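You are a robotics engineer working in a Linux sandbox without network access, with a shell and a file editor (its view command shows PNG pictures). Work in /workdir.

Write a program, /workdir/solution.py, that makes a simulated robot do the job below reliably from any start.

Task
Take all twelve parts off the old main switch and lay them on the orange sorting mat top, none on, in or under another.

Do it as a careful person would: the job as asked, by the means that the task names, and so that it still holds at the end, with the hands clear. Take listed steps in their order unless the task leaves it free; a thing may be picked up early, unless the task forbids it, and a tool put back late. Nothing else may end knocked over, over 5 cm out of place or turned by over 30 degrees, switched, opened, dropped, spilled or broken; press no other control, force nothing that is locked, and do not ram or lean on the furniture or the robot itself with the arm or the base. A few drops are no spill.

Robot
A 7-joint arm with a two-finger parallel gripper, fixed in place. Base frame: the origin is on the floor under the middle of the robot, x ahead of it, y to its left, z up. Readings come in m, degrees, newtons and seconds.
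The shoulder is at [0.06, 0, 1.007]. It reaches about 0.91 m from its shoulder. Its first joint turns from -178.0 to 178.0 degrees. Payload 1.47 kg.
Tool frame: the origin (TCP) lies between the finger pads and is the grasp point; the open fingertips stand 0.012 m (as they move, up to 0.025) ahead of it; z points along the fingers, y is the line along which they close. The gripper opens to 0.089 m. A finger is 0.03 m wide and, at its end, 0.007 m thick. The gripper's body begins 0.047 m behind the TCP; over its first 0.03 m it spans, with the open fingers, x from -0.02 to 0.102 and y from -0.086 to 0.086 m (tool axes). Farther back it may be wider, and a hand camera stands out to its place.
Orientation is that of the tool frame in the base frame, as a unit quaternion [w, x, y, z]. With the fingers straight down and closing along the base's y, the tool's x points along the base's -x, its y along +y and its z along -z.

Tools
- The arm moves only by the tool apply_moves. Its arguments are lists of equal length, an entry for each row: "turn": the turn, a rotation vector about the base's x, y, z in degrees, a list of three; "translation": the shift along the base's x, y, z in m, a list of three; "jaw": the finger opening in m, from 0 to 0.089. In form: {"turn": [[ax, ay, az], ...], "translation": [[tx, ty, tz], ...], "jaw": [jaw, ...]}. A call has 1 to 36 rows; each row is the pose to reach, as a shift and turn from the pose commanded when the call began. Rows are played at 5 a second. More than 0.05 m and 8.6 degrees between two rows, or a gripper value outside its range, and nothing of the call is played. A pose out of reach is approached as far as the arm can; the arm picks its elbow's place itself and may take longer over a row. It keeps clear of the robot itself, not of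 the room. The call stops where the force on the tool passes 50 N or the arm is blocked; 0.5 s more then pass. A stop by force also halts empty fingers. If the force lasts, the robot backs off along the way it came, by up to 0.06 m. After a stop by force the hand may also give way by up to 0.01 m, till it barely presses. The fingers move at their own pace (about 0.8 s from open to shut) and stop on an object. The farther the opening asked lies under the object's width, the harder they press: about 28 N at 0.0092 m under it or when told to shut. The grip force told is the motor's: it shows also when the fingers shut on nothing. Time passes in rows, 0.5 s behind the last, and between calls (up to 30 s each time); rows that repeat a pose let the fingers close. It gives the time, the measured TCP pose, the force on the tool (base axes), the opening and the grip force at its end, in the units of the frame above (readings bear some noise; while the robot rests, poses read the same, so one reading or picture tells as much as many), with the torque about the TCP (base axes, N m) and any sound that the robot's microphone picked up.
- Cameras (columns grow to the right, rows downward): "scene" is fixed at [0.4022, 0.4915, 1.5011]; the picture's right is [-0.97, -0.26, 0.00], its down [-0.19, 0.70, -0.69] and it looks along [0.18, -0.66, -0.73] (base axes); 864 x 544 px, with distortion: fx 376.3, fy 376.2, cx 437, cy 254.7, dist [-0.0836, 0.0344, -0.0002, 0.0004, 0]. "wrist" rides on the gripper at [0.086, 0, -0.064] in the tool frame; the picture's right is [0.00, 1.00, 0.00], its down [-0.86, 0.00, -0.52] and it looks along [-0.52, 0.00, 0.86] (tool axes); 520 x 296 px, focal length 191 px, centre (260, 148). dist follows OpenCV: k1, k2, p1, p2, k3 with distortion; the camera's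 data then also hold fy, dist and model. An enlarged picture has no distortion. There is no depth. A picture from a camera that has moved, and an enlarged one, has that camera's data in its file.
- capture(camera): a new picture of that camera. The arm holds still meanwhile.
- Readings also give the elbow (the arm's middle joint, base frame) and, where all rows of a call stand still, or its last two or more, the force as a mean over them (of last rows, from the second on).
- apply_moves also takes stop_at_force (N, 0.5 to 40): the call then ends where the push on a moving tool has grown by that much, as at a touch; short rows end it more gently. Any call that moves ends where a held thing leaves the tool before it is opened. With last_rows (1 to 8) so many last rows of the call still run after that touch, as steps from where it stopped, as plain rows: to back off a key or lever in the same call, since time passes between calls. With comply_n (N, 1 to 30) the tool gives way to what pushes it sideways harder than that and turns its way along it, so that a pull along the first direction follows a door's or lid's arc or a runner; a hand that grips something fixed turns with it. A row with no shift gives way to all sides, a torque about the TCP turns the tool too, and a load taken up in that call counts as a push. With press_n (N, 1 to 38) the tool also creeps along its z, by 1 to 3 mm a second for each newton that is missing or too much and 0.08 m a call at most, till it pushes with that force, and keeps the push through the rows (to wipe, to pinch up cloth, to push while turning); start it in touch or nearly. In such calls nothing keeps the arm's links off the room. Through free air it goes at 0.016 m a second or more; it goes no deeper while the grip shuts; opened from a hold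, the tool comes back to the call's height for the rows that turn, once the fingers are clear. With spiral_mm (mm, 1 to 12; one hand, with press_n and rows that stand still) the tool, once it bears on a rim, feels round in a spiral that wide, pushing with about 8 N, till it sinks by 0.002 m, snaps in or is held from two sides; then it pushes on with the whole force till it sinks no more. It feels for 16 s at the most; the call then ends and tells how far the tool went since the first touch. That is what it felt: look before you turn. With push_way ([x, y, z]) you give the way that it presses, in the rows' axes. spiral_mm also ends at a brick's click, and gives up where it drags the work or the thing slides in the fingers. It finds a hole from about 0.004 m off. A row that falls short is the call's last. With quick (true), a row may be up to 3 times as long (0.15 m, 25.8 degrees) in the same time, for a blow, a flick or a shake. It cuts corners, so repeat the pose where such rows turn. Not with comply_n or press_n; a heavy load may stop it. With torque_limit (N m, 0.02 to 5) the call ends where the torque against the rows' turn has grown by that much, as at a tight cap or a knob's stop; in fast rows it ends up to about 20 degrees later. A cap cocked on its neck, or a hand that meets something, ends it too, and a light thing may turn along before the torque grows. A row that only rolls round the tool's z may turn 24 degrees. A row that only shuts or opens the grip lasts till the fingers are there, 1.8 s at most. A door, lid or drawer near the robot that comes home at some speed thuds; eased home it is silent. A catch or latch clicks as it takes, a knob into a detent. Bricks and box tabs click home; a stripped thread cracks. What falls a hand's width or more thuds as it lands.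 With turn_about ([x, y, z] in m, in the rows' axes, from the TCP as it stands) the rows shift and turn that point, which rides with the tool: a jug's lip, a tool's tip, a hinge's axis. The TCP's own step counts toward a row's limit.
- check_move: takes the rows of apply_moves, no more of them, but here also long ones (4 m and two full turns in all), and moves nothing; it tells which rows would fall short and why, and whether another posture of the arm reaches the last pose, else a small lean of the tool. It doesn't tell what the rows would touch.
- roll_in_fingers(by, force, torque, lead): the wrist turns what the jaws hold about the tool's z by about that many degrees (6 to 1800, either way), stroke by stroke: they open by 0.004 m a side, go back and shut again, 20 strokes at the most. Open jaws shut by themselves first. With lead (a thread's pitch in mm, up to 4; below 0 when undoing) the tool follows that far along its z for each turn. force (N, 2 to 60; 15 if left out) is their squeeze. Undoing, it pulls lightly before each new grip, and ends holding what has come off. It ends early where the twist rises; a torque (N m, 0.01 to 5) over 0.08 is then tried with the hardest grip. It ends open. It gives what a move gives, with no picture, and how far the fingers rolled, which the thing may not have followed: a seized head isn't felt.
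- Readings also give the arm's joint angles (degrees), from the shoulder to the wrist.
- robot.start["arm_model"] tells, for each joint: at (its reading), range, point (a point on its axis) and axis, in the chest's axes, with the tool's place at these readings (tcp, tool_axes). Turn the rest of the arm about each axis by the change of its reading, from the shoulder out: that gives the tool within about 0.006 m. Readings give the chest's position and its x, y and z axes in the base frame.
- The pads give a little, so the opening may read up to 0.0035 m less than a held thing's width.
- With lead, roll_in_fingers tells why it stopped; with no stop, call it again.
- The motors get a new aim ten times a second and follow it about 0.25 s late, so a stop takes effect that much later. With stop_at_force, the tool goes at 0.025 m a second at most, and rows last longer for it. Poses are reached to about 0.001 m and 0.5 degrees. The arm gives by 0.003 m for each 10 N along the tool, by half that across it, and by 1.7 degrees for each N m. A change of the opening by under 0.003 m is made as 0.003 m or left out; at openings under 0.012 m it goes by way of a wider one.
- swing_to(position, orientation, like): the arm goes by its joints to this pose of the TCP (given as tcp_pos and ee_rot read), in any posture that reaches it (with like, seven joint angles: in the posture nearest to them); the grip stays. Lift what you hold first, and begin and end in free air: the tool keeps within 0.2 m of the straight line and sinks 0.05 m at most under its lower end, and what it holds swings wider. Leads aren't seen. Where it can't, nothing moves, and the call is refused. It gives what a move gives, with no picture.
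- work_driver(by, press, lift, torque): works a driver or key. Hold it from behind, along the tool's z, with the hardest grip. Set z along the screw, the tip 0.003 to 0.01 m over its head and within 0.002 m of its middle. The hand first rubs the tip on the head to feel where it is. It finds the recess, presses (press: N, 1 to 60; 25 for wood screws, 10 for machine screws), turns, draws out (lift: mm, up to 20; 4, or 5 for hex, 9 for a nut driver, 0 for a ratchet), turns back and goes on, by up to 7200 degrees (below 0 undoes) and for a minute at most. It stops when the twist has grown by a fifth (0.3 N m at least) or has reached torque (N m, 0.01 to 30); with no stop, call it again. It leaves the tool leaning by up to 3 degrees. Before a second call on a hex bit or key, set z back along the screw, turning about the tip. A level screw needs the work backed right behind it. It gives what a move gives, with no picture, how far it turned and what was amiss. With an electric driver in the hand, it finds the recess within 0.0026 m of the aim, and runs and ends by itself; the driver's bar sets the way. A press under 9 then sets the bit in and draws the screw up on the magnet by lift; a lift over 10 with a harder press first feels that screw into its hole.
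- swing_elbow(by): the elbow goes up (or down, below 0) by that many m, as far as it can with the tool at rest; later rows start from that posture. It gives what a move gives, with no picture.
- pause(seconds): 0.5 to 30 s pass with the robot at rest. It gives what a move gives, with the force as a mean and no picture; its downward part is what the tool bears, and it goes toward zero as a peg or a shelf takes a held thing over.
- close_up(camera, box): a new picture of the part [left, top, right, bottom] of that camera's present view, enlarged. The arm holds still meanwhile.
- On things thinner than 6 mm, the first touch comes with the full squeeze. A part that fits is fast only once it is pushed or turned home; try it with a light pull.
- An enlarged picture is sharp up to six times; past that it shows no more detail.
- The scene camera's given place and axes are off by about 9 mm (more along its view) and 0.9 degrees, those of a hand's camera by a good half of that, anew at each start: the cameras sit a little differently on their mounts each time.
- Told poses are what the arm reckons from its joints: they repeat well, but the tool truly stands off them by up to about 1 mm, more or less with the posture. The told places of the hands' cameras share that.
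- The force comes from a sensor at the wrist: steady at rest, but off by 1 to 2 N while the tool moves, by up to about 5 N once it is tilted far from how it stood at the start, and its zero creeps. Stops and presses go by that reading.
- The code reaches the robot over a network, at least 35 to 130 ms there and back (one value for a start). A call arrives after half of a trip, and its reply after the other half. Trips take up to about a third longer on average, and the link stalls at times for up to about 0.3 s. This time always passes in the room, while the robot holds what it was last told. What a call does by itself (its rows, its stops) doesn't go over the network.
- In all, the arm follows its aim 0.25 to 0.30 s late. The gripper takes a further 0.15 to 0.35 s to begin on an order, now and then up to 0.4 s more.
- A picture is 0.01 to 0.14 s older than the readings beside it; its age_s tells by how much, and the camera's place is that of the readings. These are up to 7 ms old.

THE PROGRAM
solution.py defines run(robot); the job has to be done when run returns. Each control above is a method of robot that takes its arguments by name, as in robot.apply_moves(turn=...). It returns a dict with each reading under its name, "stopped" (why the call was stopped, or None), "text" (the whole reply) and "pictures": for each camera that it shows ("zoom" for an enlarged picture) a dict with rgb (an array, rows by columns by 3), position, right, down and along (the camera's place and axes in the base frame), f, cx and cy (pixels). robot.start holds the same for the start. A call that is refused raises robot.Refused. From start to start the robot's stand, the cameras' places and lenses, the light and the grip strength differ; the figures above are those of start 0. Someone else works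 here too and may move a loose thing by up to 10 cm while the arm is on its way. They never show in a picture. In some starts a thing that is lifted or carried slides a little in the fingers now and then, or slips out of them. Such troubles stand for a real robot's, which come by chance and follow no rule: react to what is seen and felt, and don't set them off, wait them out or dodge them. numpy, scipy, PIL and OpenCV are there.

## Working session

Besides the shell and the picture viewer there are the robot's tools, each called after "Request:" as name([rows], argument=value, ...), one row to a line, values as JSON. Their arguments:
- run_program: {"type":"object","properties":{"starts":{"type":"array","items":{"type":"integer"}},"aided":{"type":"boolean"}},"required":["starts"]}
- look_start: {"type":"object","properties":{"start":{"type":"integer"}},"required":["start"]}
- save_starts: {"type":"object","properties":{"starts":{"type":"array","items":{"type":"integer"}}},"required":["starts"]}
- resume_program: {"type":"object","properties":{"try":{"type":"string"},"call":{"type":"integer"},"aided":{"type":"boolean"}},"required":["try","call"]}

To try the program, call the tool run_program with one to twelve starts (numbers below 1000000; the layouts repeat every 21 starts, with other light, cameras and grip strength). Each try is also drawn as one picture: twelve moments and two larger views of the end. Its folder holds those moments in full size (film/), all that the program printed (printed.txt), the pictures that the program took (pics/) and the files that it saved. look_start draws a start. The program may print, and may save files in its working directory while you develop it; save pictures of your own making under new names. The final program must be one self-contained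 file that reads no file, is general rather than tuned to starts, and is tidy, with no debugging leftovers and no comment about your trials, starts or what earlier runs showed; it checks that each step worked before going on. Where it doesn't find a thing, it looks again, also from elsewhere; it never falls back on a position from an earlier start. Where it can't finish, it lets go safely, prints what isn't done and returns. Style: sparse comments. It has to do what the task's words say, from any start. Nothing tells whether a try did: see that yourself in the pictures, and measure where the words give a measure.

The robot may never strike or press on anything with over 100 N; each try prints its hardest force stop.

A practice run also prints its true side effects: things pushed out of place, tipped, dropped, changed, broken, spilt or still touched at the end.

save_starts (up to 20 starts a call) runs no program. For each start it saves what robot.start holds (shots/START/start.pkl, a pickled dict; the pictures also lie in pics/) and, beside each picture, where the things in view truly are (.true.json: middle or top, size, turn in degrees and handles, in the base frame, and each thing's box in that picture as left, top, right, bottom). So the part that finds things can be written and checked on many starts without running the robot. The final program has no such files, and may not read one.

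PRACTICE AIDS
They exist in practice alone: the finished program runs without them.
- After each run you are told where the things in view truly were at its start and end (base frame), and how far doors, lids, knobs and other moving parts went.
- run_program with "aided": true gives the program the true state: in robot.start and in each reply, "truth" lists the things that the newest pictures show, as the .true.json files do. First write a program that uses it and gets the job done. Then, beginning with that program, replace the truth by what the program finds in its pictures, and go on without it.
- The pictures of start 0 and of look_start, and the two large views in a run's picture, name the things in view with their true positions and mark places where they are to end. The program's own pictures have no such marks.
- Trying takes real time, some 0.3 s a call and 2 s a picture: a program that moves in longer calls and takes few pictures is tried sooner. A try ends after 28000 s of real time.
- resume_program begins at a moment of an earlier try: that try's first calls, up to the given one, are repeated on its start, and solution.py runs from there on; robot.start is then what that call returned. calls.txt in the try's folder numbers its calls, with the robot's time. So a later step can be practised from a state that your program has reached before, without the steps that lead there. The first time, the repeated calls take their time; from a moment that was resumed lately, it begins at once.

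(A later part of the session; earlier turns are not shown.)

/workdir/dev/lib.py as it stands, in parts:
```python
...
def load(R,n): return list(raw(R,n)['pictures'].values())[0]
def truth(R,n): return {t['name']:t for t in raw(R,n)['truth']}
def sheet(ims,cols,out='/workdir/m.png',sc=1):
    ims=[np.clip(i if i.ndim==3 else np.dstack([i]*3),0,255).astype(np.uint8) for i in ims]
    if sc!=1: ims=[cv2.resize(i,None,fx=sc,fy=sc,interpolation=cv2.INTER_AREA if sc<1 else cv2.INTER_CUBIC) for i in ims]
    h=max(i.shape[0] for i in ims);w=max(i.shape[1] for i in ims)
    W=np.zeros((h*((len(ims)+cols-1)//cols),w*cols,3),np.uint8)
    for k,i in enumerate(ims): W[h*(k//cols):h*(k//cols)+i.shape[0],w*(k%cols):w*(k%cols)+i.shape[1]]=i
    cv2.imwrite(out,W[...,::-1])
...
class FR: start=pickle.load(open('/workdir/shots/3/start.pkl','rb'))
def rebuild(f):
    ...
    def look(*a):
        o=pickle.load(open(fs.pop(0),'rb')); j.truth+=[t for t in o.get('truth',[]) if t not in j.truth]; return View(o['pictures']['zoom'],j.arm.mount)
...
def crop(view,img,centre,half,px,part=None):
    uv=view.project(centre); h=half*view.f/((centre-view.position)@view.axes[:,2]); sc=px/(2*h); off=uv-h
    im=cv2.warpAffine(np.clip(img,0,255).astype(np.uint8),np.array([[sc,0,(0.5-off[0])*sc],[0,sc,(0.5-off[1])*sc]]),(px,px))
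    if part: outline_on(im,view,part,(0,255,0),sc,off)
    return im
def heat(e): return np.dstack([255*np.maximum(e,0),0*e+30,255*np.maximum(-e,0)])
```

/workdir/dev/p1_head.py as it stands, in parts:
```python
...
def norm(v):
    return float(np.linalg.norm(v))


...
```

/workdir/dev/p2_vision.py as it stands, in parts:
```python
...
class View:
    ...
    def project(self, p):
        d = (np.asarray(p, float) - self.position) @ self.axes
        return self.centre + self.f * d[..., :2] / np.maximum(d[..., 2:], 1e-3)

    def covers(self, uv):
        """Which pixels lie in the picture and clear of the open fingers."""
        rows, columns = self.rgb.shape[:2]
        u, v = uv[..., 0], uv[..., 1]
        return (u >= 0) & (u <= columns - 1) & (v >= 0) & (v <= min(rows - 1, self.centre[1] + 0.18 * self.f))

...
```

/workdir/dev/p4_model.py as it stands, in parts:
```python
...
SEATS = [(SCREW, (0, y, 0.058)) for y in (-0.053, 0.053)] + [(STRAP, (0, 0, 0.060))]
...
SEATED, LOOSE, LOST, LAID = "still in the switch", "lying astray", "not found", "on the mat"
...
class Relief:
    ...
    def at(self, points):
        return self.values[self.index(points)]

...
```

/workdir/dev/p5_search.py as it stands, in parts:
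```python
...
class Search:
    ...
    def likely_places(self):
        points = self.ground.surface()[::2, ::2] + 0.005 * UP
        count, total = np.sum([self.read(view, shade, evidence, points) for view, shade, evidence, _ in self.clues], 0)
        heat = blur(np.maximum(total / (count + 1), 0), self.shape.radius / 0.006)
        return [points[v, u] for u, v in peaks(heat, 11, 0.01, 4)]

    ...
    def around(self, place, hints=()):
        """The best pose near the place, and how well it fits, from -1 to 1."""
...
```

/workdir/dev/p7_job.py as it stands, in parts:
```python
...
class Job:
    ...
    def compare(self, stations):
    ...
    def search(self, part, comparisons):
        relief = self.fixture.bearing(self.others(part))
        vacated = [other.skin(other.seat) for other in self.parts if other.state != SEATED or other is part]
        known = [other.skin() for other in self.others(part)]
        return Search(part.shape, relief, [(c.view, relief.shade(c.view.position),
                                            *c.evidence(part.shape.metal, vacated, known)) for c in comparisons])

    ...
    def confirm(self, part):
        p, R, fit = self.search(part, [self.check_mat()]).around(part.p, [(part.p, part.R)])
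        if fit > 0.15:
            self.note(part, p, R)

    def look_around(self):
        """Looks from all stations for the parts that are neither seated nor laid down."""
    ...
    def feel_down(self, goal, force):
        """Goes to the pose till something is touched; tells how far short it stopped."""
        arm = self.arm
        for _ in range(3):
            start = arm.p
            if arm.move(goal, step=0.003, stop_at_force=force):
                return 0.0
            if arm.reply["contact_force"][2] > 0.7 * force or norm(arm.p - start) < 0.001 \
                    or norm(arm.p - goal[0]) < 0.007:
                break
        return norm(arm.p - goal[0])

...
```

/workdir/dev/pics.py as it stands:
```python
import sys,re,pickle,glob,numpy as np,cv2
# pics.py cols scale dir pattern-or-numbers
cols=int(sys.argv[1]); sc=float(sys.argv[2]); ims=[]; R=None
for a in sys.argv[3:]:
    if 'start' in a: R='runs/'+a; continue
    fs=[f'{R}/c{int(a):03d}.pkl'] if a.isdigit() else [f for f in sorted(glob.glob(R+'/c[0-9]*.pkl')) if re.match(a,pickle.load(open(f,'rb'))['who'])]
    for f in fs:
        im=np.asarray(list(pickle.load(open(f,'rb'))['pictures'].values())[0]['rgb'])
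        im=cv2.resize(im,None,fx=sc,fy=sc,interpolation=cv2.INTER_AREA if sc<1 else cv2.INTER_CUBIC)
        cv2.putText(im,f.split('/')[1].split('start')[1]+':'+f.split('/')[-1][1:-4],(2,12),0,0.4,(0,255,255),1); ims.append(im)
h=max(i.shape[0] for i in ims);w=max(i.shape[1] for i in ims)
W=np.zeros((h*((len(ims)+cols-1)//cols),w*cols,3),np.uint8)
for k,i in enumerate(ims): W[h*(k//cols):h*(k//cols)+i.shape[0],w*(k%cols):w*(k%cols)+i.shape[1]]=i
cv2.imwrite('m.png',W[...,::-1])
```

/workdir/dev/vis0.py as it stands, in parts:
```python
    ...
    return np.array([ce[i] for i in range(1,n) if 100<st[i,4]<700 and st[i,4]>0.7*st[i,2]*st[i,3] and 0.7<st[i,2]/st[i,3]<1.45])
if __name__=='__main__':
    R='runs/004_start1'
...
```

```bash
cd /workdir && grep -n -E 'feel_down' runs/013_start8/log.txt | cut -c1-220 | sed 's/<transfer<work apply//; s/stop_at_force/s/' | head -24; echo; grep -n -E 'feel_down' runs/012_start4/log.txt | cut -c1-220 | sed 's/<transfer<work apply//; s/stop_at_force/s/' | head -14
```

```text
16:#28 feel_down<unscrew {'s': 3} t39 [0.5809, 0.0472, 0.8363] F [-0.6, 0.2, 0.8] w 0.0203 0.0 J [0, 20, 5, 115, -2, 46, 7] stopped in row 7: the force on the tool changed by as much as wa
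50:#65 feel_down<unscrew {'s': 3} t328 [0.5799, 0.1531, 0.8377] F [-0.3, 0.3, 1.3] w 0.0203 0.0 J [-35, 39, 60, 108, -40, 58, 43] stopped in row 7: the force on the tool changed by as much
64:#79 feel_down<set_down<carry {'s': 2.5} t563 [0.6505, -0.2992, 0.8957] F [-0.6, 1.2, -0.9] w 0.0104 27.4 J [-5, 36, -17, 88, -31, 51, 91]  
65:#80 feel_down<set_down<carry {'s': 2.5} t571 [0.651, -0.2993, 0.7888] F [-0.3, 1.0, -0.5] w 0.0104 28.0 J [-5, 46, -18, 90, -33, 41, 98]  
66:#81 feel_down<set_down<carry {'s': 2.5} t572 [0.6507, -0.2987, 0.7841] F [-0.8, 1.7, 0.1] w 0.0104 27.5 J [-5, 46, -18, 90, -33, 40, 98] stopped in row 3: the force on the tool changed 
74:#87 feel_down<grip {'s': 4} t589 [0.5809, 0.0999, 0.8274] F [0.1, 0.3, 0.2] w 0.0269 0.0 J [1, 22, 10, 114, -5, 45, 104]  
77:#90 feel_down<set_down<carry {'s': 2.5} t605 [0.6105, -0.2566, 0.8152] F [-0.2, 0.2, -1.3] w 0.016 27.7 J [-25, 36, 0, 93, 0, 51, 65]  
78:#91 feel_down<set_down<carry {'s': 2.5} t609 [0.6103, -0.2561, 0.7757] F [0.1, 0.0, 0.5] w 0.016 28.2 J [-25, 40, 0, 93, 0, 47, 65] stopped in row 15: the force on the tool changed by a
86:#97 feel_down<grip {'s': 4} t627 [0.5808, 0.0705, 0.8175] F [0.1, 0.0, 0.4] w 0.0312 0.1 J [-11, 23, 20, 114, -11, 44, -75] stopped in row 8: the force on the tool changed by as much as
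90:#101 feel_down<set_down<carry {'s': 2.5} t639 [0.5445, -0.3237, 0.7945] F [0.4, -0.6, 0.3] w 0.024 27.8 J [-53, 55, 16, 66, 13, 84, -135] stopped in row 6: the force on the tool changed
98:#107 feel_down<grip {'s': 4} t657 [0.5811, 0.1, 0.8175] F [0.4, 0.1, 0.9] w 0.0347 0.1 J [-20, 27, 34, 113, -20, 46, 114]  
101:#110 feel_down<set_down<carry {'s': 2.5} t666 [0.6467, -0.1412, 0.7948] F [-0.5, 1.4, -0.6] w 0.024 28.3 J [-14, 39, 14, 96, -54, 58, 122] stopped in row 6: the force on the tool chang
109:#116 feel_down<grip {'s': 4} t684 [0.5804, 0.1303, 0.8177] F [-0.1, 0.6, 1.1] w 0.0307 0.3 J [-14, 27, 30, 111, -18, 46, 116]  
112:#119 feel_down<set_down<carry {'s': 2.5} t695 [0.5445, -0.2363, 0.7947] F [-1.1, 1.4, -0.6] w 0.024 27.7 J [-23, 26, 7, 118, -60, 43, 121] stopped in row 6: the force on the tool chang
120:#125 feel_down<grip {'s': 4} t711 [0.5538, 0.0699, 0.8066] F [-0.4, -0.2, 0.9] w 0.0203 0.0 J [-10, 20, 18, 121, -9, 40, 14] stopped in row 8: the force on the tool changed by as much 
125:#128 feel_down<grip {'s': 4} t718 [0.5543, 0.0696, 0.8027] F [-0.4, 0.1, 0.8] w 0.0203 0.2 J [-9, 20, 18, 121, -10, 40, 15]  
149:#155 feel_down<grip {'s': 4} t768 [0.6077, 0.0704, 0.8065] F [-0.2, 0.2, 0.7] w 0.0208 0.1 J [-11, 29, 20, 108, -14, 45, 16] stopped in row 8: the force on the tool changed by as much 
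169:#179 feel_down<grip {'s': 4} t813 [0.6052, 0.0704, 0.8039] F [-0.7, -0.1, 2.0] w 0.0184 0.0 J [-14, 26, 23, 115, -18, 36, 20]  
172:#182 feel_down<set_down<carry {'s': 2.5} t830 [0.6619, -0.2561, 0.8189] F [-0.3, 0.4, -0.2] w 0.0141 27.9 J [-38, 42, 19, 85, -13, 49, -16]  
173:#183 feel_down<set_down<carry {'s': 2.5} t833 [0.6614, -0.256, 0.7873] F [-0.2, 0.3, 0.8] w 0.0141 28.2 J [-37, 45, 18, 86, -14, 46, -16] stopped in row 13: the force on the tool chang
196:#210 feel_down<grip {'s': 4} t887 [0.5547, 0.1063, 0.8077] F [-0.1, 0.7, 1.2] w 0.0232 0.1 J [-120, -30, 129, 118, 33, 46, 79] stopped in row 9: the force on the tool changed by as muc
216:#234 feel_down<grip {'s': 4} t936 [0.5542, 0.1087, 0.8094] F [-0.8, 0.8, 1.3] w 0.0232 0.1 J [-130, -25, 143, 118, 13, 44, 95] stopped in row 9: the force on the tool changed by as muc
236:#258 feel_down<grip {'s': 4} t983 [0.6078, 0.1003, 0.8122] F [-0.5, 0.6, 0.3] w 0.0203 0.1 J [-132, -36, 137, 106, 31, 51, -10] stopped in row 7: the force on the tool changed by as mu
237:#259 feel_down<grip {'s': 4} t984 [0.6079, 0.1004, 0.8122] F [-0.7, 0.4, 0.8] w 0.0203 0.1 J [-132, -36, 137, 105, 31, 51, -10] stopped in row 3: the force on the tool changed by as mu

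16:#28 feel_down<unscrew {'s': 3} t37 [0.5799, -0.0523, 0.8392] F [-0.1, -0.1, 0.2] w 0.0204 0.0 J [-6, 19, 0, 114, 0, 47, -6] stopped in row 8: the force on the tool changed by as much as
27:#39 feel_down<set_down<carry {'s': 2.5} t239 [0.6466, -0.3982, 0.7852] F [-0.2, 1.2, 1.2] w 0.0107 28.6 J [-12, 52, -21, 82, -26, 35, 86] stopped in row 6: the force on the tool changed
35:#45 feel_down<unscrew {'s': 3} t252 [0.5797, 0.0538, 0.8391] F [0.0, 0.1, 0.2] w 0.0204 0.0 J [-8, 20, 14, 114, -7, 47, 11] stopped in row 8: the force on the tool changed by as much as
46:#56 feel_down<set_down<carry {'s': 2.5} t456 [0.5864, -0.3987, 0.7842] F [0.0, 0.9, 1.0] w 0.0105 27.9 J [-10, 44, -26, 98, -30, 26, 89] stopped in row 6: the force on the tool changed 
54:#62 feel_down<grip {'s': 4} t471 [0.5797, 0.0003, 0.8313] F [0.3, -0.1, -0.4] w 0.0275 0.0 J [-1, 20, 2, 115, -1, 45, 91]  
57:#65 feel_down<set_down<carry {'s': 2.5} t480 [0.6456, -0.3058, 0.7793] F [0.2, -0.2, -0.3] w 0.016 27.4 J [-26, 50, -3, 74, 3, 56, 61] stopped in row 6: the force on the tool changed by
65:#71 feel_down<grip {'s': 4} t496 [0.5793, -0.0292, 0.8206] F [0.3, -0.3, -0.2] w 0.0309 0.0 J [-18, 21, 15, 116, -8, 44, 93]  
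68:#74 feel_down<set_down<carry {'s': 2.5} t507 [0.526, -0.3889, 0.7976] F [0.3, 0.8, 0.6] w 0.0239 27.8 J [-23, 32, -12, 110, -53, 29, 103] stopped in row 6: the force on the tool changed
76:#80 feel_down<grip {'s': 4} t523 [0.58, 0.0007, 0.8214] F [0.4, -0.4, -0.3] w 0.0349 0.0 J [-12, 21, 13, 116, -6, 44, 94]  
79:#83 feel_down<set_down<carry {'s': 2.5} t533 [0.5744, -0.328, 0.7984] F [0.2, 0.7, 1.0] w 0.0239 28.2 J [-15, 34, -12, 107, -48, 34, 105] stopped in row 6: the force on the tool changed
87:#89 feel_down<grip {'s': 4} t550 [0.5799, 0.0305, 0.8215] F [0.6, -0.4, -0.4] w 0.0309 0.0 J [-8, 21, 12, 116, -6, 44, 97]  
90:#92 feel_down<set_down<carry {'s': 2.5} t559 [0.6456, -0.1845, 0.7982] F [0.1, 0.9, 0.8] w 0.0239 28.0 J [-2, 39, -7, 97, -43, 49, 113] stopped in row 6: the force on the tool changed b
98:#98 feel_down<grip {'s': 4} t574 [0.5531, -0.0294, 0.8095] F [0.8, -0.4, 0.2] w 0.0204 0.1 J [-12, 18, 9, 122, -4, 40, 0] stopped in row 9: the force on the tool changed by as much as w
102:#102 feel_down<set_down<carry {'s': 2.5} t583 [0.5977, -0.27, 0.7944] F [0.6, -0.3, 0.0] w 0.0141 27.9 J [-28, 37, 2, 94, -2, 49, -26] stopped in row 4: the force on the tool changed b
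```

```bash
cd /workdir && for s in 0 4; do awk '/^PART/{t=($3=="terminal")} t&&/grip/' runs/012_start$s/log.txt | sed 's/<transfer<work apply//; s/stop_at_force/s/; s/: the force.*//' | cut -c1-150; echo; done; sed -n 118,130p runs/013_start8/log.txt | sed 's/<transfer<work apply//; s/stop_at_force/s/; s/: the force.*//' | cut -c1-150; python3 dev/pics.py 2 1.3 013_start8 131 134 137 140
```

```text
#98 travel<grip  t579 [0.7025, 0.0707, 0.8294] F [0.2, 0.0, 0.0] w 0.0213 0.1 J [-2, 43, 12, 79, -9, 59, 12]  
#99 feel_down<grip {'s': 4} t582 [0.7025, 0.0707, 0.8096] F [0.0, -0.3, 0.8] w 0.0213 0.1 J [-2, 45, 11, 80, -10, 57, 12] stopped in row 9
#100 grip  t583 [0.7024, 0.0708, 0.8107] F [0.4, -0.1, -0.1] w 0.0213 0.1 J [-2, 44, 11, 80, -10, 57, 12]  
#101 grip  t584 [0.7024, 0.0706, 0.8106] F [0.4, -0.7, 0.0] w 0.014 28.0 J [-2, 44, 11, 80, -10, 57, 12]  ['heard: pop']
#109 travel<grip  t604 [0.756, 0.0702, 0.8295] F [0.2, -0.1, 0.0] w 0.0213 0.1 J [1, 58, 9, 52, -8, 71, 9]  
#110 feel_down<grip {'s': 4} t606 [0.7564, 0.0707, 0.8096] F [-1.1, -0.3, 3.1] w 0.0213 0.0 J [1, 59, 9, 53, -8, 68, 9]  
#111 grip  t607 [0.7567, 0.0699, 0.8095] F [-0.4, -0.6, 3.1] w 0.014 27.4 J [1, 59, 9, 53, -8, 68, 9]  ['heard: pop']
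#118 travel<grip  t627 [0.7023, 0.1004, 0.8295] F [0.5, 0.0, 0.0] w 0.0213 0.1 J [-2, 45, 15, 76, -12, 61, 16]  
#119 feel_down<grip {'s': 4} t629 [0.7029, 0.1004, 0.8098] F [0.1, -0.2, 0.8] w 0.0213 0.1 J [-2, 46, 15, 77, -13, 58, 16] stopped in row 9
#120 grip  t630 [0.7028, 0.1004, 0.8106] F [0.3, 0.1, -0.1] w 0.0213 0.0 J [-2, 46, 15, 77, -13, 59, 16]  
#121 grip  t632 [0.7028, 0.1002, 0.8106] F [0.5, -0.6, 0.1] w 0.014 27.8 J [-2, 46, 15, 77, -13, 59, 16]  
#129 travel<grip  t651 [0.7571, 0.1008, 0.8303] F [0.4, 0.2, 0.0] w 0.0207 0.1 J [2, 60, 15, 49, -13, 72, 14]  
#130 feel_down<grip {'s': 4} t654 [0.7573, 0.1002, 0.8096] F [0.2, 0.0, 0.8] w 0.0207 0.1 J [1, 61, 14, 50, -13, 70, 14] stopped in row 9
#131 grip  t655 [0.7571, 0.1001, 0.8106] F [0.5, -0.1, 0.1] w 0.0207 0.0 J [2, 61, 14, 50, -13, 70, 14]  
#132 grip  t656 [0.7572, 0.1, 0.8107] F [0.5, -0.6, 0.2] w 0.014 27.9 J [2, 61, 14, 50, -13, 70, 14]  
#140 travel<grip  t677 [0.7028, 0.1302, 0.8297] F [0.4, 0.0, 0.1] w 0.0252 0.0 J [-1, 46, 19, 74, -16, 62, 20]  
#141 feel_down<grip {'s': 4} t679 [0.703, 0.1303, 0.8072] F [0.3, 0.0, 0.1] w 0.0252 0.0 J [-1, 48, 18, 75, -16, 59, 20]  
#142 grip  t681 [0.703, 0.1301, 0.8072] F [0.3, -0.5, 0.1] w 0.014 28.0 J [-1, 48, 18, 75, -16, 59, 20]  
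#149 travel<grip  t701 [0.7567, 0.1302, 0.8296] F [0.2, 0.0, 0.1] w 0.0252 0.2 J [3, 62, 17, 46, -16, 74, 16]  
#150 feel_down<grip {'s': 4} t703 [0.7569, 0.1295, 0.8074] F [0.4, 0.1, 0.1] w 0.0252 0.1 J [3, 63, 17, 47, -16, 71, 16]  
#151 grip  t705 [0.7568, 0.1304, 0.8072] F [0.3, -0.5, 0.0] w 0.014 27.7 J [3, 63, 17, 47, -16, 71, 16]  ['heard: pop']

#97 travel<grip  t572 [0.5529, -0.0288, 0.8286] F [0.6, -0.3, -0.3] w 0.0204 0.0 J [-12, 16, 9, 122, -4, 43, 0]  
#98 feel_down<grip {'s': 4} t574 [0.5531, -0.0294, 0.8095] F [0.8, -0.4, 0.2] w 0.0204 0.1 J [-12, 18, 9, 122, -4, 40, 0] stopped in row 9
#99 grip  t575 [0.5529, -0.0291, 0.8103] F [0.5, -0.3, -0.3] w 0.0204 0.1 J [-12, 18, 9, 122, -4, 40, 0]  
#100 grip  t576 [0.5531, -0.0296, 0.8103] F [0.9, -2.1, -0.2] w 0.0141 28.1 J [-12, 18, 9, 122, -4, 40, 0]  ['heard: pop']
#108 travel<grip  t595 [0.6063, -0.0296, 0.8289] F [0.9, -0.3, -0.2] w 0.0204 0.1 J [-16, 25, 14, 109, -8, 47, 2]  
#109 feel_down<grip {'s': 4} t598 [0.6069, -0.0298, 0.8095] F [0.2, -0.2, 0.4] w 0.0204 0.0 J [-15, 27, 13, 109, -8, 45, 3] stopped in row 9
#110 grip  t599 [0.6073, -0.0299, 0.8105] F [0.4, -0.4, -0.2] w 0.0204 0.0 J [-15, 27, 13, 109, -8, 45, 3]  
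#111 grip  t600 [0.6072, -0.0303, 0.8104] F [0.5, -1.7, -0.3] w 0.0141 28.4 J [-15, 27, 13, 109, -8, 45, 3]  
#119 travel<grip  t620 [0.5533, 0.0012, 0.829] F [0.7, 0.0, 0.0] w 0.0212 0.1 J [-22, 17, 23, 122, -10, 43, 7]  
#120 feel_down<grip {'s': 4} t622 [0.5534, 0.0006, 0.8095] F [0.3, -0.4, 0.3] w 0.0212 0.0 J [-22, 19, 22, 122, -11, 40, 8] stopped in row 9
#121 grip  t623 [0.5535, 0.0008, 0.8105] F [0.5, -0.2, -0.1] w 0.0212 0.0 J [-22, 19, 22, 122, -11, 40, 8]  
#122 grip  t625 [0.5535, 0.0003, 0.8105] F [0.4, -1.8, -0.2] w 0.0141 27.8 J [-22, 19, 22, 122, -11, 40, 8]  ['heard: pop']
#130 travel<grip  t643 [0.6071, 0.0015, 0.8298] F [0.7, -0.4, -0.1] w 0.0208 0.0 J [-22, 26, 24, 108, -14, 48, 10]  
#131 feel_down<grip {'s': 4} t646 [0.6067, 0.0009, 0.8097] F [0.0, -0.4, 0.4] w 0.0208 0.0 J [-21, 28, 23, 109, -15, 46, 10] stopped in row 9
#132 grip  t647 [0.6068, 0.0009, 0.8106] F [0.5, -0.5, -0.2] w 0.0208 0.1 J [-21, 28, 23, 109, -15, 46, 10]  
#133 grip  t648 [0.6071, 0.0003, 0.8105] F [1.0, -2.3, 0.2] w 0.0141 27.5 J [-21, 28, 23, 109, -15, 46, 10]  ['heard: pop']
#141 travel<grip  t667 [0.5526, 0.0313, 0.8292] F [0.7, -0.2, -0.4] w 0.0248 0.1 J [-26, 18, 31, 122, -13, 44, 13]  
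#142 feel_down<grip {'s': 4} t669 [0.5532, 0.031, 0.8062] F [0.7, -0.1, -0.2] w 0.0248 0.1 J [-25, 21, 30, 122, -16, 41, 14]  
#143 grip  t670 [0.5534, 0.0302, 0.8062] F [0.7, -2.5, -0.1] w 0.0141 28.2 J [-25, 21, 29, 122, -16, 41, 15]  ['heard: pop']
#150 travel<grip  t690 [0.6064, 0.0309, 0.8292] F [0.7, 0.0, -0.2] w 0.0252 0.0 J [-28, 29, 35, 108, -21, 49, 18]  
#151 feel_down<grip {'s': 4} t692 [0.6063, 0.0306, 0.8067] F [0.6, -0.2, -0.3] w 0.0252 0.0 J [-27, 31, 34, 109, -23, 47, 19]  
#152 grip  t693 [0.6066, 0.0301, 0.8067] F [0.9, -1.0, 0.1] w 0.0141 28.2 J [-27, 31, 34, 109, -23, 47, 19]  ['heard: pop']

PART 6 terminal still in the switch 0
#124 travel<grip  t709 [0.5534, 0.07, 0.8248] F [-0.4, 0.4, 0.0] w 0.0203 0.1 J [-10, 18, 19, 121, -8, 43, 14]  
#125 feel_down<grip {'s': 4} t711 [0.5538, 0.0699, 0.8066] F [-0.4, -0.2, 0.9] w 0.0203 0.0 J [-10, 20, 18, 121, -9, 40, 14] stopped in row 8
the fingers did not get round the terminal
PART 6 terminal still in the switch 1
#126 travel<grip  t714 [0.5535, 0.0703, 0.8706] F [-0.3, 0.3, 0.0] w 0.0203 0.1 J [-11, 13, 20, 119, -6, 49, 12]  
#127 travel<grip  t715 [0.5538, 0.0703, 0.8249] F [-0.2, 0.5, -0.3] w 0.0203 0.1 J [-10, 18, 18, 120, -9, 43, 14]  
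#128 feel_down<grip {'s': 4} t718 [0.5543, 0.0696, 0.8027] F [-0.4, 0.1, 0.8] w 0.0203 0.2 J [-9, 20, 18, 121, -10, 40, 15]  
#129 grip  t719 [0.554, 0.0705, 0.8028] F [-0.7, 2.6, 0.4] w 0.0141 27.6 J [-9, 20, 18, 121, -10, 40, 15]  ['heard: pop']
DROP at row 6
#130 carry  t721 [0.5537, 0.0697, 0.8362] F [-0.4, 0.4, -0.1] w 0.0141 27.7 J [-10, 16, 19, 120, -8, 44, 13]  
#131 carry  t722 [0.5594, 0.0551, 0.8473] F [0.0, 0.1, 0.1] w 0.02 0.1 J [-11, 16, 18, 119, -7, 46, 11]  
the terminal did not get to the mat: dev dropTraceback (most recent call last):
  File "/workdir/dev/pics.py", line 8, in <module>
    im=np.asarray(list(pickle.load(open(f,'rb'))['pictures'].values())[0]['rgb'])
                                   ~~~~^^^^^^^^
FileNotFoundError: [Errno 2] No such file or directory: 'runs/013_start8/c131.pkl'
```

```bash
cd /workdir && cat > dev/cases.py <<'E'
# builds a list of distinct search cases with an honest prior state
from lib import *
import sys
def kind(t): return t['name'].split()[-1]
def case(f):
    j,st=rebuild(f)
    for k in range(sum(len(s[2]) for s in j.stations)): j.arm.look()
    T=[]
    for t in j.truth[::-1]:
        if kind(t) in('screw','strap','bridge','terminal') and not any(kind(u)==kind(t) and norm(np.subtract(u['centre'],t['centre']))<0.004 for u in T): T.append(t)
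    states=[]
    for p in j.parts:
        m=[t for t in T if kind(t)==p.shape.name and norm(t['centre']-p.p)<(0.003 if p.state==SEATED else 0.007)+0.003*('start8' in f)]
        if p.state in(SEATED,LAID) and m: T.remove(m[0]); states.append(p.state)
        elif p.state==SEATED: states.append(SEATED)
        else: states.append(LOST)
    for name in('screw','strap','bridge','terminal'):
        if sum(kind(t)==name for t in T)>sum(s==LOST and p.shape.name==name for s,p in zip(states,j.parts)): return None
    return f,states,T
if __name__=='__main__':
    out=[];seen=set()
    for f in sorted(sum([glob.glob('runs/%s/look*.pkl'%a) for a in sys.argv[1:]],[]),key=lambda f:(os.path.dirname(f),int(os.path.basename(f)[4:-4]))):
        try: c=case(f)
        except IndexError: continue
        if c is None: print('skip',f); continue
        key=(os.path.dirname(f),tuple(sorted((kind(t),*np.round(np.array(t['centre'])/0.004)) for t in c[2])))
        if key in seen: continue
        seen.add(key); out.append(c)
        print(len(out)-1,f[5:-4],[SEATS[k][0].name[:3] for k,s in enumerate(c[1]) if s==LOST],[(kind(t)[:3],t['centre'][2],t['tilt']) for t in c[2]])
    pickle.dump(out,open('dev/cases.pkl','wb'))
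E
python3 dev/cases.py '013_*' 2>&1 | tr -d "'" | cut -c1-150
```

```text
0 013_start0/look055 [scr] [(scr, 0.784, 79)]
1 013_start0/look168 [scr, bri] [(scr, 0.784, 79), (bri, 0.772, 0)]
2 013_start0/look227 [scr, ter] [(scr, 0.784, 79), (ter, 0.765, 0)]
3 013_start0/look253 [scr, ter] [(scr, 0.784, 79), (ter, 0.765, 0)]
4 013_start0/look281 [scr, ter, ter] [(scr, 0.784, 79), (ter, 0.765, 0), (ter, 0.765, 0)]
5 013_start0/look307 [scr, ter] [(scr, 0.784, 79), (ter, 0.765, 0)]
6 013_start0/look335 [scr, ter, ter] [(scr, 0.784, 79), (ter, 0.765, 0), (ter, 0.767, 90)]
7 013_start0/look366 [scr, ter] [(scr, 0.784, 79), (ter, 0.767, 90)]
8 013_start0/look424 [scr, ter, ter] [(scr, 0.784, 79), (ter, 0.767, 90), (ter, 0.787, 90)]
9 013_start0/look455 [scr, ter] [(scr, 0.784, 79), (ter, 0.787, 90)]
10 013_start0/look481 [scr, ter, ter] [(scr, 0.784, 79), (ter, 0.761, 180), (ter, 0.787, 90)]
11 013_start0/look512 [scr, ter] [(scr, 0.784, 79), (ter, 0.761, 180)]
12 013_start0/look542 [ter] [(ter, 0.761, 180)]
13 013_start1/look074 [bri] [(bri, 0.789, 0)]
14 013_start1/look157 [bri, bri] [(bri, 0.789, 0), (bri, 0.772, 0)]
15 013_start1/look216 [bri] [(bri, 0.799, 27)]
16 013_start1/look290 [bri] [(bri, 0.794, 56)]
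skip runs/013_start1/look316.pkl
skip runs/013_start1/look347.pkl
skip runs/013_start1/look373.pkl
skip runs/013_start1/look405.pkl
skip runs/013_start1/look430.pkl
skip runs/013_start1/look456.pkl
skip runs/013_start1/look485.pkl
skip runs/013_start1/look512.pkl
17 013_start3/look038 [scr] [(scr, 0.758, 79)]
18 013_start3/look072 [scr] [(scr, 0.754, 79)]
19 013_start3/look153 [scr, bri] [(scr, 0.754, 79), (bri, 0.76, 87)]
20 013_start3/look180 [scr, bri] [(scr, 0.754, 79), (bri, 0.76, 87)]
21 013_start3/look207 [scr, bri] [(scr, 0.754, 79), (bri, 0.771, 93)]
22 013_start3/look233 [scr, str, bri] [(scr, 0.754, 79), (bri, 0.771, 93), (str, 0.758, 0)]
23 013_start3/look353 [scr, bri, ter] [(scr, 0.754, 79), (bri, 0.771, 93), (ter, 0.782, 0)]
24 013_start3/look443 [scr, bri, ter] [(scr, 0.754, 79), (bri, 0.771, 93), (ter, 0.761, 90)]
25 013_start3/look525 [scr, bri, ter, ter] [(scr, 0.754, 79), (bri, 0.771, 93), (ter, 0.761, 90), (ter, 0.765, 0)]
26 013_start3/look577 [scr, bri, ter] [(scr, 0.754, 79), (bri, 0.771, 93), (ter, 0.761, 90)]
27 013_start3/look628 [scr, bri, ter] [(scr, 0.754, 79), (bri, 0.771, 93), (ter, 0.761, 90)]
28 013_start3/look654 [scr, bri, ter] [(scr, 0.754, 79), (bri, 0.771, 93), (ter, 0.761, 90)]
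29 013_start3/look730 [scr, bri, ter] [(scr, 0.754, 79), (bri, 0.771, 93), (ter, 0.761, 90)]
30 013_start3/look757 [scr, bri, ter] [(scr, 0.758, 79), (bri, 0.771, 93), (ter, 0.761, 90)]
31 013_start3/look783 [bri, ter] [(bri, 0.771, 93), (ter, 0.761, 90)]
32 013_start6/look038 [scr] [(scr, 0.76, 0)]
33 013_start6/look065 [scr] [(scr, 0.758, 79)]
34 013_start6/look118 [bri] [(bri, 0.768, 180)]
35 013_start6/look163 [bri] [(bri, 0.791, 67)]
36 013_start6/look190 [bri] [(bri, 0.786, 87)]
37 013_start6/look295 [bri, ter] [(bri, 0.786, 87), (ter, 0.782, 0)]
38 013_start6/look323 [bri, ter] [(bri, 0.786, 87), (ter, 0.788, 90)]
39 013_start6/look380 [bri, ter, ter] [(bri, 0.786, 87), (ter, 0.788, 90), (ter, 0.782, 0)]
40 013_start6/look411 [bri, ter] [(bri, 0.786, 87), (ter, 0.788, 90)]
41 013_start6/look471 [ter] [(ter, 0.788, 90)]
42 013_start8/look041 [scr] [(scr, 0.758, 79)]
43 013_start8/look131 [ter] [(ter, 0.787, 90)]
44 013_start8/look427 [ter] [(ter, 0.761, 90)]
45 013_start8/look469 [ter] [(ter, 0.817, 0)]
```

```bash
cd /workdir && cat > dev/ev.py <<'E'
from lib import *
import sys
from multiprocessing import Pool
cv2.setNumThreads(1)
def kind(t): return t['name'].split()[-1]
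C=pickle.load(open(os.environ.get('CASES','dev/cases.pkl'),'rb'))
def setup(i):
    f,states,T=C[i]; j,st=rebuild(f)
    for p,s in zip(j.parts,states):
        p.state=s
        if s==LOST: p.p,p.R=p.seat
    return j,[p for p in j.parts if p.state==LOST],T,np.array([0,0,-0.0035*('start8' in f)])
def one(i):
    j,lost,T,off=setup(i); t0=time.time(); j.look_around(); out='%2d %2.0fs'%(i,time.time()-t0); T=list(T); bad=0
    for p in lost:
        if p.state==LOST: continue
        t=min([t for t in T if kind(t)==p.shape.name],key=lambda t:norm(t['centre']-p.p),default=None)
        e=norm(t['centre']+off-p.p) if t else 1
        if e<0.015: T.remove(t)
        bad+=e>0.004
        out+=' | %s %.2f '%(p.shape.name[:3],getattr(p,'fit',0))+('%.0fmm%s %d/%d'%(e*1e3,'!'*(e>0.004),np.degrees(np.arccos(np.clip(p.R[2,2],-1,1))),t['tilt']) if e<0.015 else 'FALSE')
    return out+''.join(' | MISS '+kind(t)[:3] for t in T),bad+len(T)
if __name__=='__main__':
    r=Pool(2).map(one,[int(a) for a in sys.argv[1:]] or range(len(C)),1)
    print('\n'.join(x[0] for x in r if x[1] or not os.environ.get('Q'))); print('bad',sum(x[1] for x in r))
E
sed -i 's/^                    self.note(part, p, R)$/                    self.note(part, p, R); part.fit = fit/' dev/p7_job.py; export OMP_NUM_THREADS=1 OPENBLAS_NUM_THREADS=1; time python3 dev/ev.py
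```

```text
Still running in the background as job /tmp/bash_jobs.1000/6426787f588c (pid 3383).
```

```bash
cat /tmp/bash_jobs.1000/6426787f588c/stdout /tmp/bash_jobs.1000/6426787f588c/stderr
```

```text
 0 11s | MISS scr
 1 44s | scr 0.22 1mm 78/79 | bri 0.36 1mm 0/0
 2 33s | scr 0.26 FALSE | ter 0.33 3mm 109/0 | MISS scr
 3 32s | scr 0.26 FALSE | ter 0.32 4mm 108/0 | MISS scr
 4 45s | scr 0.25 FALSE | ter 0.60 1mm 179/0 | ter 0.17 9mm! 81/0 | MISS scr
 5 32s | scr 0.25 FALSE | ter 0.19 9mm! 94/0 | MISS scr
 6 45s | scr 0.27 FALSE | ter 0.63 1mm 178/0 | ter 0.25 14mm! 90/90 | MISS scr
 7 31s | scr 0.27 FALSE | ter 0.27 13mm! 90/90 | MISS scr
 8 36s | scr 0.27 FALSE | ter 0.69 1mm 90/90 | ter 0.27 13mm! 90/90 | MISS scr
 9 26s | scr 0.25 1mm 76/79 | ter 0.70 1mm 88/90
10 35s | scr 0.23 1mm 79/79 | ter 0.69 1mm 0/180 | ter 0.69 1mm 90/90
11 26s | scr 0.25 1mm 78/79 | ter 0.70 1mm 179/180
12 11s | ter 0.71 1mm 179/180
13 18s | bri 0.23 FALSE | MISS bri
14 35s | bri 0.42 1mm 1/0 | bri 0.26 FALSE | MISS bri
15 18s | bri 0.33 1mm 28/27
16 18s | bri 0.42 1mm 57/56
17 16s | scr 0.41 1mm 79/79
18 16s | scr 0.31 2mm 79/79
19 24s | scr 0.32 2mm 79/79 | bri 0.35 1mm 86/87
20 26s | scr 0.34 2mm 79/79 | bri 0.37 2mm 86/87
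21 30s | scr 0.32 2mm 79/79 | bri 0.15 FALSE | MISS bri
22 32s | scr 0.35 2mm 77/79 | str 0.66 2mm 0/0 | bri 0.15 13mm! 151/93
23 46s | scr 0.32 3mm 76/79 | bri 0.18 1mm 93/93 | ter 0.59 1mm 176/0
24 45s | scr 0.32 2mm 79/79 | bri 0.20 FALSE | ter 0.14 FALSE | MISS bri | MISS ter
25 55s | scr 0.32 2mm 77/79 | bri 0.20 FALSE | ter 0.71 1mm 0/0 | ter 0.15 FALSE | MISS bri | MISS ter
26 43s | scr 0.32 2mm 80/79 | bri 0.20 FALSE | ter 0.16 FALSE | MISS bri | MISS ter
27 44s | scr 0.29 2mm 79/79 | bri 0.20 FALSE | ter 0.15 FALSE | MISS bri | MISS ter
28 43s | scr 0.30 2mm 79/79 | bri 0.19 FALSE | ter 0.17 FALSE | MISS bri | MISS ter
29 47s | scr 0.29 1mm 78/79 | bri 0.19 FALSE | ter 0.16 FALSE | MISS bri | MISS ter
30 47s | scr 0.41 2mm 72/79 | bri 0.19 FALSE | ter 0.16 FALSE | MISS bri | MISS ter
31 31s | bri 0.20 FALSE | ter 0.16 FALSE | MISS bri | MISS ter
32 18s | scr 0.46 1mm 1/0
33  9s | scr 0.42 2mm 79/79
34 15s | bri 0.64 1mm 179/180
35 19s | bri 0.49 1mm 66/67
36 18s | bri 0.52 1mm 86/87
37 24s | bri 0.55 1mm 86/87 | ter 0.64 1mm 2/0
38 22s | bri 0.54 1mm 88/87 | ter 0.64 1mm 90/90
39 32s | bri 0.54 1mm 87/87 | ter 0.65 1mm 90/90 | ter 0.59 1mm 2/0
40 22s | bri 0.54 1mm 88/87 | ter 0.64 1mm 90/90
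41 10s | ter 0.67 2mm 90/90
42 13s | scr 0.34 4mm 76/79
43  9s | ter 0.57 2mm 89/90
44  8s | ter 0.67 2mm 90/90
45  9s | ter 0.40 2mm 173/0
bad 59

real	10m48.589s
user	20m36.232s
sys	0m36.104s
```

```bash
cd /workdir && cat > dev/vw.py <<'E'
# vw.py case:kind[:n] ...  crops around the truth with evidence
from ev import *
rows=[]
for a in sys.argv[1:]:
    i,k,*n=a.split(':'); j,lost,T,off=setup(int(i))
    t=[t for t in T if kind(t).startswith(k)][int(n[0]) if n else 0]; part=[p for p in lost if p.shape.name.startswith(k)][0]
    cs=j.compare(j.stations); s=j.search(part,cs); c=np.array(t['centre'])+off; h=part.shape.radius+0.018
    cl=[x for x in s.clues if x[0].covers(x[0].project(c))]; cl.sort(key=lambda x:-x[0].f/norm(x[0].position-c)); cl=cl[:5]
    px=120; ims=[crop(x[0],x[0].rgb,c,h,px) for x in cl]+[np.zeros((px,px,3))]*(5-len(cl))+[crop(x[0],heat(x[2]),c,h,px) for x in cl]+[np.zeros((px,px,3))]*(5-len(cl))
    rows+=ims; print(a,c,[np.round((p-c)[:2]*1e3).tolist() for p in s.likely_places()])
sheet(rows,10)
E
python3 dev/vw.py 0:scr 9:scr 5:ter 7:ter 13:bri 21:bri 31:ter
```

```text
0:scr [0.722 0.08  0.784] [[-4.0, -0.0], [32.0, -390.0]]
9:scr [0.722 0.08  0.784] [[4.0, 2.0], [-28.0, -32.0], [-22.0, -138.0], [-18.0, -110.0]]
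5:ter [ 0.792 -0.154  0.765] [[0.0, -0.0], [-92.0, 96.0], [-84.0, 124.0], [12.0, -118.0]]
7:ter [ 0.67  -0.024  0.767] [[0.0, -4.0], [28.0, -34.0], [134.0, -248.0], [120.0, -244.0]]
13:bri [ 0.63  -0.08   0.789] [[0.0, -0.0], [46.0, -276.0], [48.0, -226.0], [58.0, -378.0]]
21:bri [ 0.712 -0.272  0.771] [[-19.0, 8.0], [21.0, 10.0], [27.0, 114.0], [-53.0, -108.0]]
31:ter [ 0.727 -0.209  0.761] [[0.0, 1.0], [6.0, -55.0], [-34.0, -57.0], [62.0, -167.0]]
```

View /workdir/m.png

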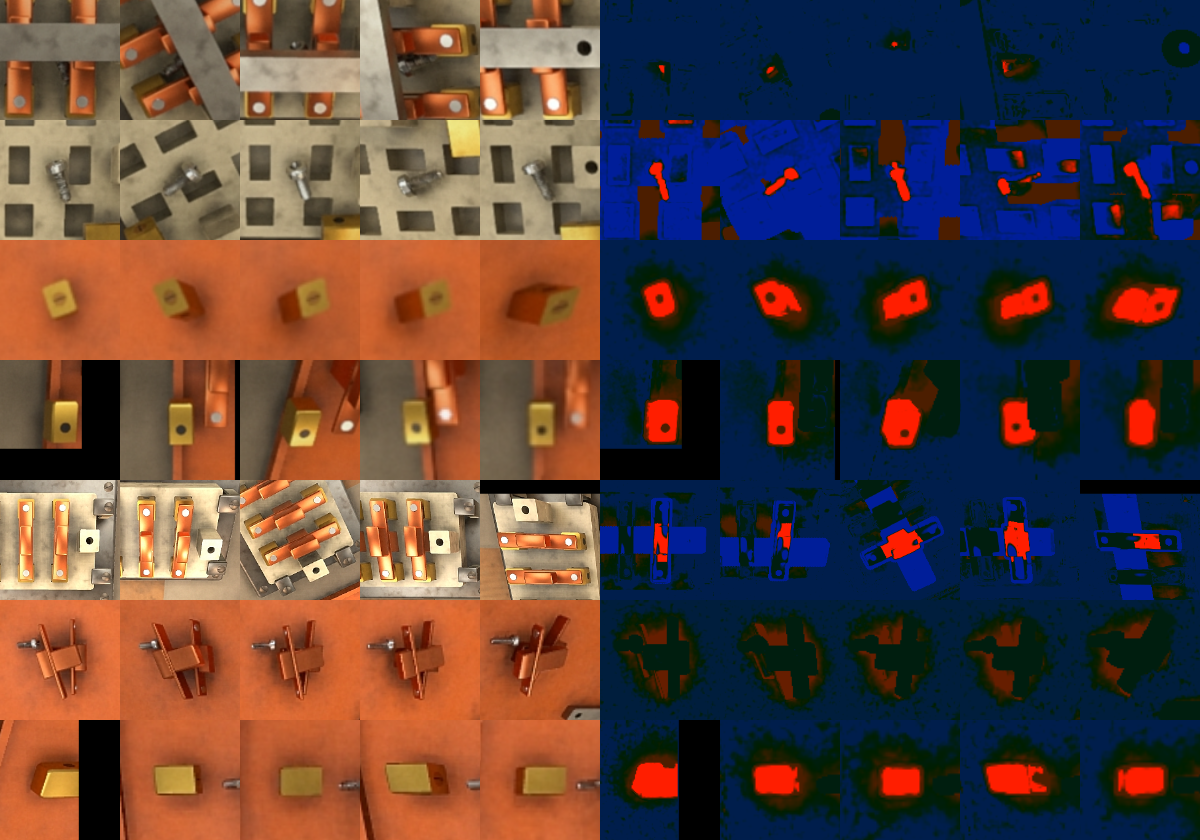

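```bash
cd /workdir && cat > dev/dbg.py <<'E'
from ev import *
for a in sys.argv[1:]:
    i,k,*n=a.split(':'); j,lost,T,off=setup(int(i))
    t=[t for t in T if kind(t).startswith(k)][int(n[0]) if n else 0]; part=[p for p in lost if p.shape.name.startswith(k)][0]
    cs=j.compare(j.stations); s=j.search(part,cs); c=np.array(t['centre'])+off
    p,R,fit=s.around(c); print(a,t,(p-c)*1e3,fit,s.ground.at(c))
E
python3 dev/dbg.py 5:ter 7:ter 31:ter
```

```text
5:ter {'name': 'brass terminal', 'centre': [0.792, -0.154, 0.765], 'size': [0.014, 0.016, 0.022], 'yaw': -71.0, 'tilt': 0, 'foot_top_z': [0.754, 0.776]} [-0.5752 -0.1641  0.6243] 0.6263012964220634 0.7545028
7:ter {'name': 'brass terminal', 'centre': [0.67, -0.024, 0.767], 'size': [0.014, 0.016, 0.022], 'yaw': -89.0, 'tilt': 90, 'foot_top_z': [0.759, 0.775]} [0.175  0.4851 1.5702] 0.6540693545657305 0.7545028
31:ter {'name': 'brass terminal', 'centre': [0.727, -0.209, 0.761], 'size': [0.014, 0.016, 0.022], 'yaw': -89.0, 'tilt': 90, 'foot_top_z': [0.754, 0.768]} [0.6137 1.0109 0.4283] 0.7299263008007029 0.75442827
```

```bash
cd /workdir && for s in 0 3 6; do echo == $s; awk '/^PART/{t=($3=="screw" && $4=="lying")} /^LOOK/{t=0} (t&&!/travel<comp/)||/^NOTE . screw lying/' runs/013_start$s/log.txt | sed 's/<transfer<work apply//; s/stop_at_force/s/; s/: the force.*//; s/ J \[[^]]*\]//; s/array//' | awk '/^NOTE/{n=$0;next} /^PART/{print n} {print}' | cut -c1-130 | head -36; done
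```

```text
== 0
NOTE 1 screw lying astray [ 0.7303 -0.2171  0.7588] tilt 80 ('err', ([-30.,  91.,   1.]), 79)
PART 1 screw lying astray 1
#108 travel<grip  t572 [0.7315, -0.2236, 0.804] F [0.3, 0.0, 0.3] w 0.0112 0.1  
#109 feel_down<grip {'s': 4} t574 [0.7321, -0.2242, 0.7895] F [0.2, 0.0, 0.0] w 0.0112 0.0  
#110 grip  t575 [0.732, -0.2242, 0.7894] F [0.3, 0.0, -0.1] w 0.0 21.5  
#111 grip  t576 [0.732, -0.2242, 0.7894] F [0.3, 0.0, 0.0] w 0.0109 0.1  
the grip missed the screw
NOTE 1 screw lying astray [0.721  0.0804 0.7848] tilt 79 ('err', ([-1.,  0.,  1.]), 79)
PART 1 screw lying astray 2
#534 travel<grip  t1610 [0.7213, 0.0807, 0.8287] F [-0.3, -0.4, 0.1] w 0.0283 0.1  
#535 feel_down<grip {'s': 4} t1613 [0.7215, 0.0804, 0.8071] F [-0.2, -0.3, 0.3] w 0.0283 0.1  
#536 grip  t1614 [0.7215, 0.0804, 0.8072] F [-0.2, -0.3, 0.4] w 0.0204 28.1  
#537 carry  t1620 [0.694, -0.1529, 0.7905] F [-0.3, -0.4, 0.1] w 0.0204 27.6  
#538 feel_down<set_down<carry {'s': 2.5} t1622 [0.694, -0.153, 0.7812] F [0.1, -0.4, 0.6] w 0.0204 28.2 stopped in row 6
#539 set_down<carry  t1623 [0.694, -0.153, 0.7812] F [-0.2, -0.4, 0.1] w 0.0339 0.0  
  fit [ 0.6943 -0.1532  0.7602] 0.45
== 3
NOTE 1 screw lying astray [ 0.7356 -0.1552  0.7547] tilt 79 ('err', ([-0.,  2.,  1.]), 79)
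PART 1 screw lying astray 1
#95 travel<grip  t546 [0.7265, -0.1534, 0.7992] F [0.8, -0.2, 0.1] w 0.0104 0.1  
#96 feel_down<grip {'s': 4} t549 [0.7267, -0.1547, 0.7806] F [-0.2, -0.8, 0.3] w 0.0104 0.1 stopped in row 9
the fingers did not get round the screw
NOTE 1 screw lying astray [ 0.7356 -0.1551  0.7549] tilt 78 ('err', ([-0.,  2.,  1.]), 79)
PART 1 screw lying astray 2
#574 travel<grip  t1770 [0.7427, -0.1567, 0.8006] F [1.0, -0.6, 0.3] w 0.012 0.2  
#575 feel_down<grip {'s': 4} t1773 [0.7428, -0.1565, 0.7855] F [0.1, -0.8, 2.2] w 0.0116 0.0  
#576 grip  t1774 [0.7428, -0.1566, 0.7851] F [0.7, -1.1, 2.1] w 0.0 19.5  
#577 grip  t1776 [0.7432, -0.1568, 0.7855] F [1.6, -0.9, 2.9] w 0.0116 0.0  
the grip missed the screw
NOTE 1 screw lying astray [ 0.7284 -0.1528  0.7549] tilt 78 ('err', ([-1.,  2.,  1.]), 79)
PART 1 screw lying astray 3
#600 travel<grip  t1838 [0.7288, -0.1523, 0.7996] F [0.6, -0.9, 0.0] w 0.026 0.1  
#601 feel_down<grip {'s': 4} t1840 [0.7296, -0.1526, 0.7839] F [0.0, -0.4, 0.9] w 0.026 0.1 stopped in row 8
#602 feel_down<grip {'s': 4} t1842 [0.7293, -0.1529, 0.7839] F [0.5, -0.9, 0.1] w 0.026 0.1 stopped in row 3
the fingers did not get round the screw
NOTE 1 screw lying astray [ 0.7283 -0.1528  0.7547] tilt 80 ('err', ([-1.,  2.,  1.]), 79)
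PART 1 screw lying astray 4
#727 travel<grip  t2175 [0.7359, -0.1518, 0.7998] F [0.7, -1.4, -0.3] w 0.012 0.0  
#728 feel_down<grip {'s': 4} t2177 [0.7359, -0.1516, 0.7842] F [0.4, -1.0, -0.4] w 0.012 0.0  
#729 grip  t2179 [0.7362, -0.1517, 0.785] F [1.0, -0.9, 1.0] w 0.0 18.1  
#730 grip  t2181 [0.7361, -0.1519, 0.7842] F [0.3, -0.9, -0.6] w 0.012 0.1  
the grip missed the screw
NOTE 1 screw lying astray [ 0.7266 -0.1524  0.7547] tilt 79 ('err', ([-0.,  2.,  1.]), 79)
PART 1 screw lying astray 5
#753 travel<grip  t2243 [0.7183, -0.1502, 0.7986] F [0.4, -1.4, -0.6] w 0.0092 0.1  
#754 feel_down<grip {'s': 4} t2246 [0.7181, -0.1502, 0.7765] F [0.6, -0.6, -0.5] w 0.0092 0.1  
#755 grip  t2247 [0.718, -0.1502, 0.7764] F [0.6, -0.6, -0.3] w 0.0044 21.9  
DROP at row 19
#756 carry  t2252 [0.7275, -0.3574, 0.7914] F [0.5, -1.1, -0.8] w 0.0044 22.5  
#757 carry  t2253 [0.729, -0.3863, 0.7912] F [0.5, -0.8, -0.5] w 0.01 0.0  
the screw did not get to the mat: dev drop
== 6
NOTE 0 screw lying astray [ 0.6887 -0.0526  0.761 ] tilt 2 ('err', ([-0., -1.,  1.]), 0)
PART 0 screw lying astray 1
#61 travel<grip  t294 [0.6886, -0.0529, 0.8092] F [0.1, -0.9, -0.2] w 0.022 0.1  
#62 feel_down<grip {'s': 4} t297 [0.689, -0.0523, 0.7855] F [0.2, -0.9, -0.3] w 0.022 0.1  
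#63 grip  t298 [0.6891, -0.0523, 0.7857] F [0.2, -0.8, -0.1] w 0.0108 28.0  
DROP at row 8
#64 carry  t301 [0.7003, -0.1104, 0.7982] F [0.2, -0.2, -0.1] w 0.0108 28.4  
#65 carry  t302 [0.7094, -0.1543, 0.7982] F [0.4, -0.4, -0.8] w 0.0164 0.0  
the screw did not get to the mat: dev drop
```

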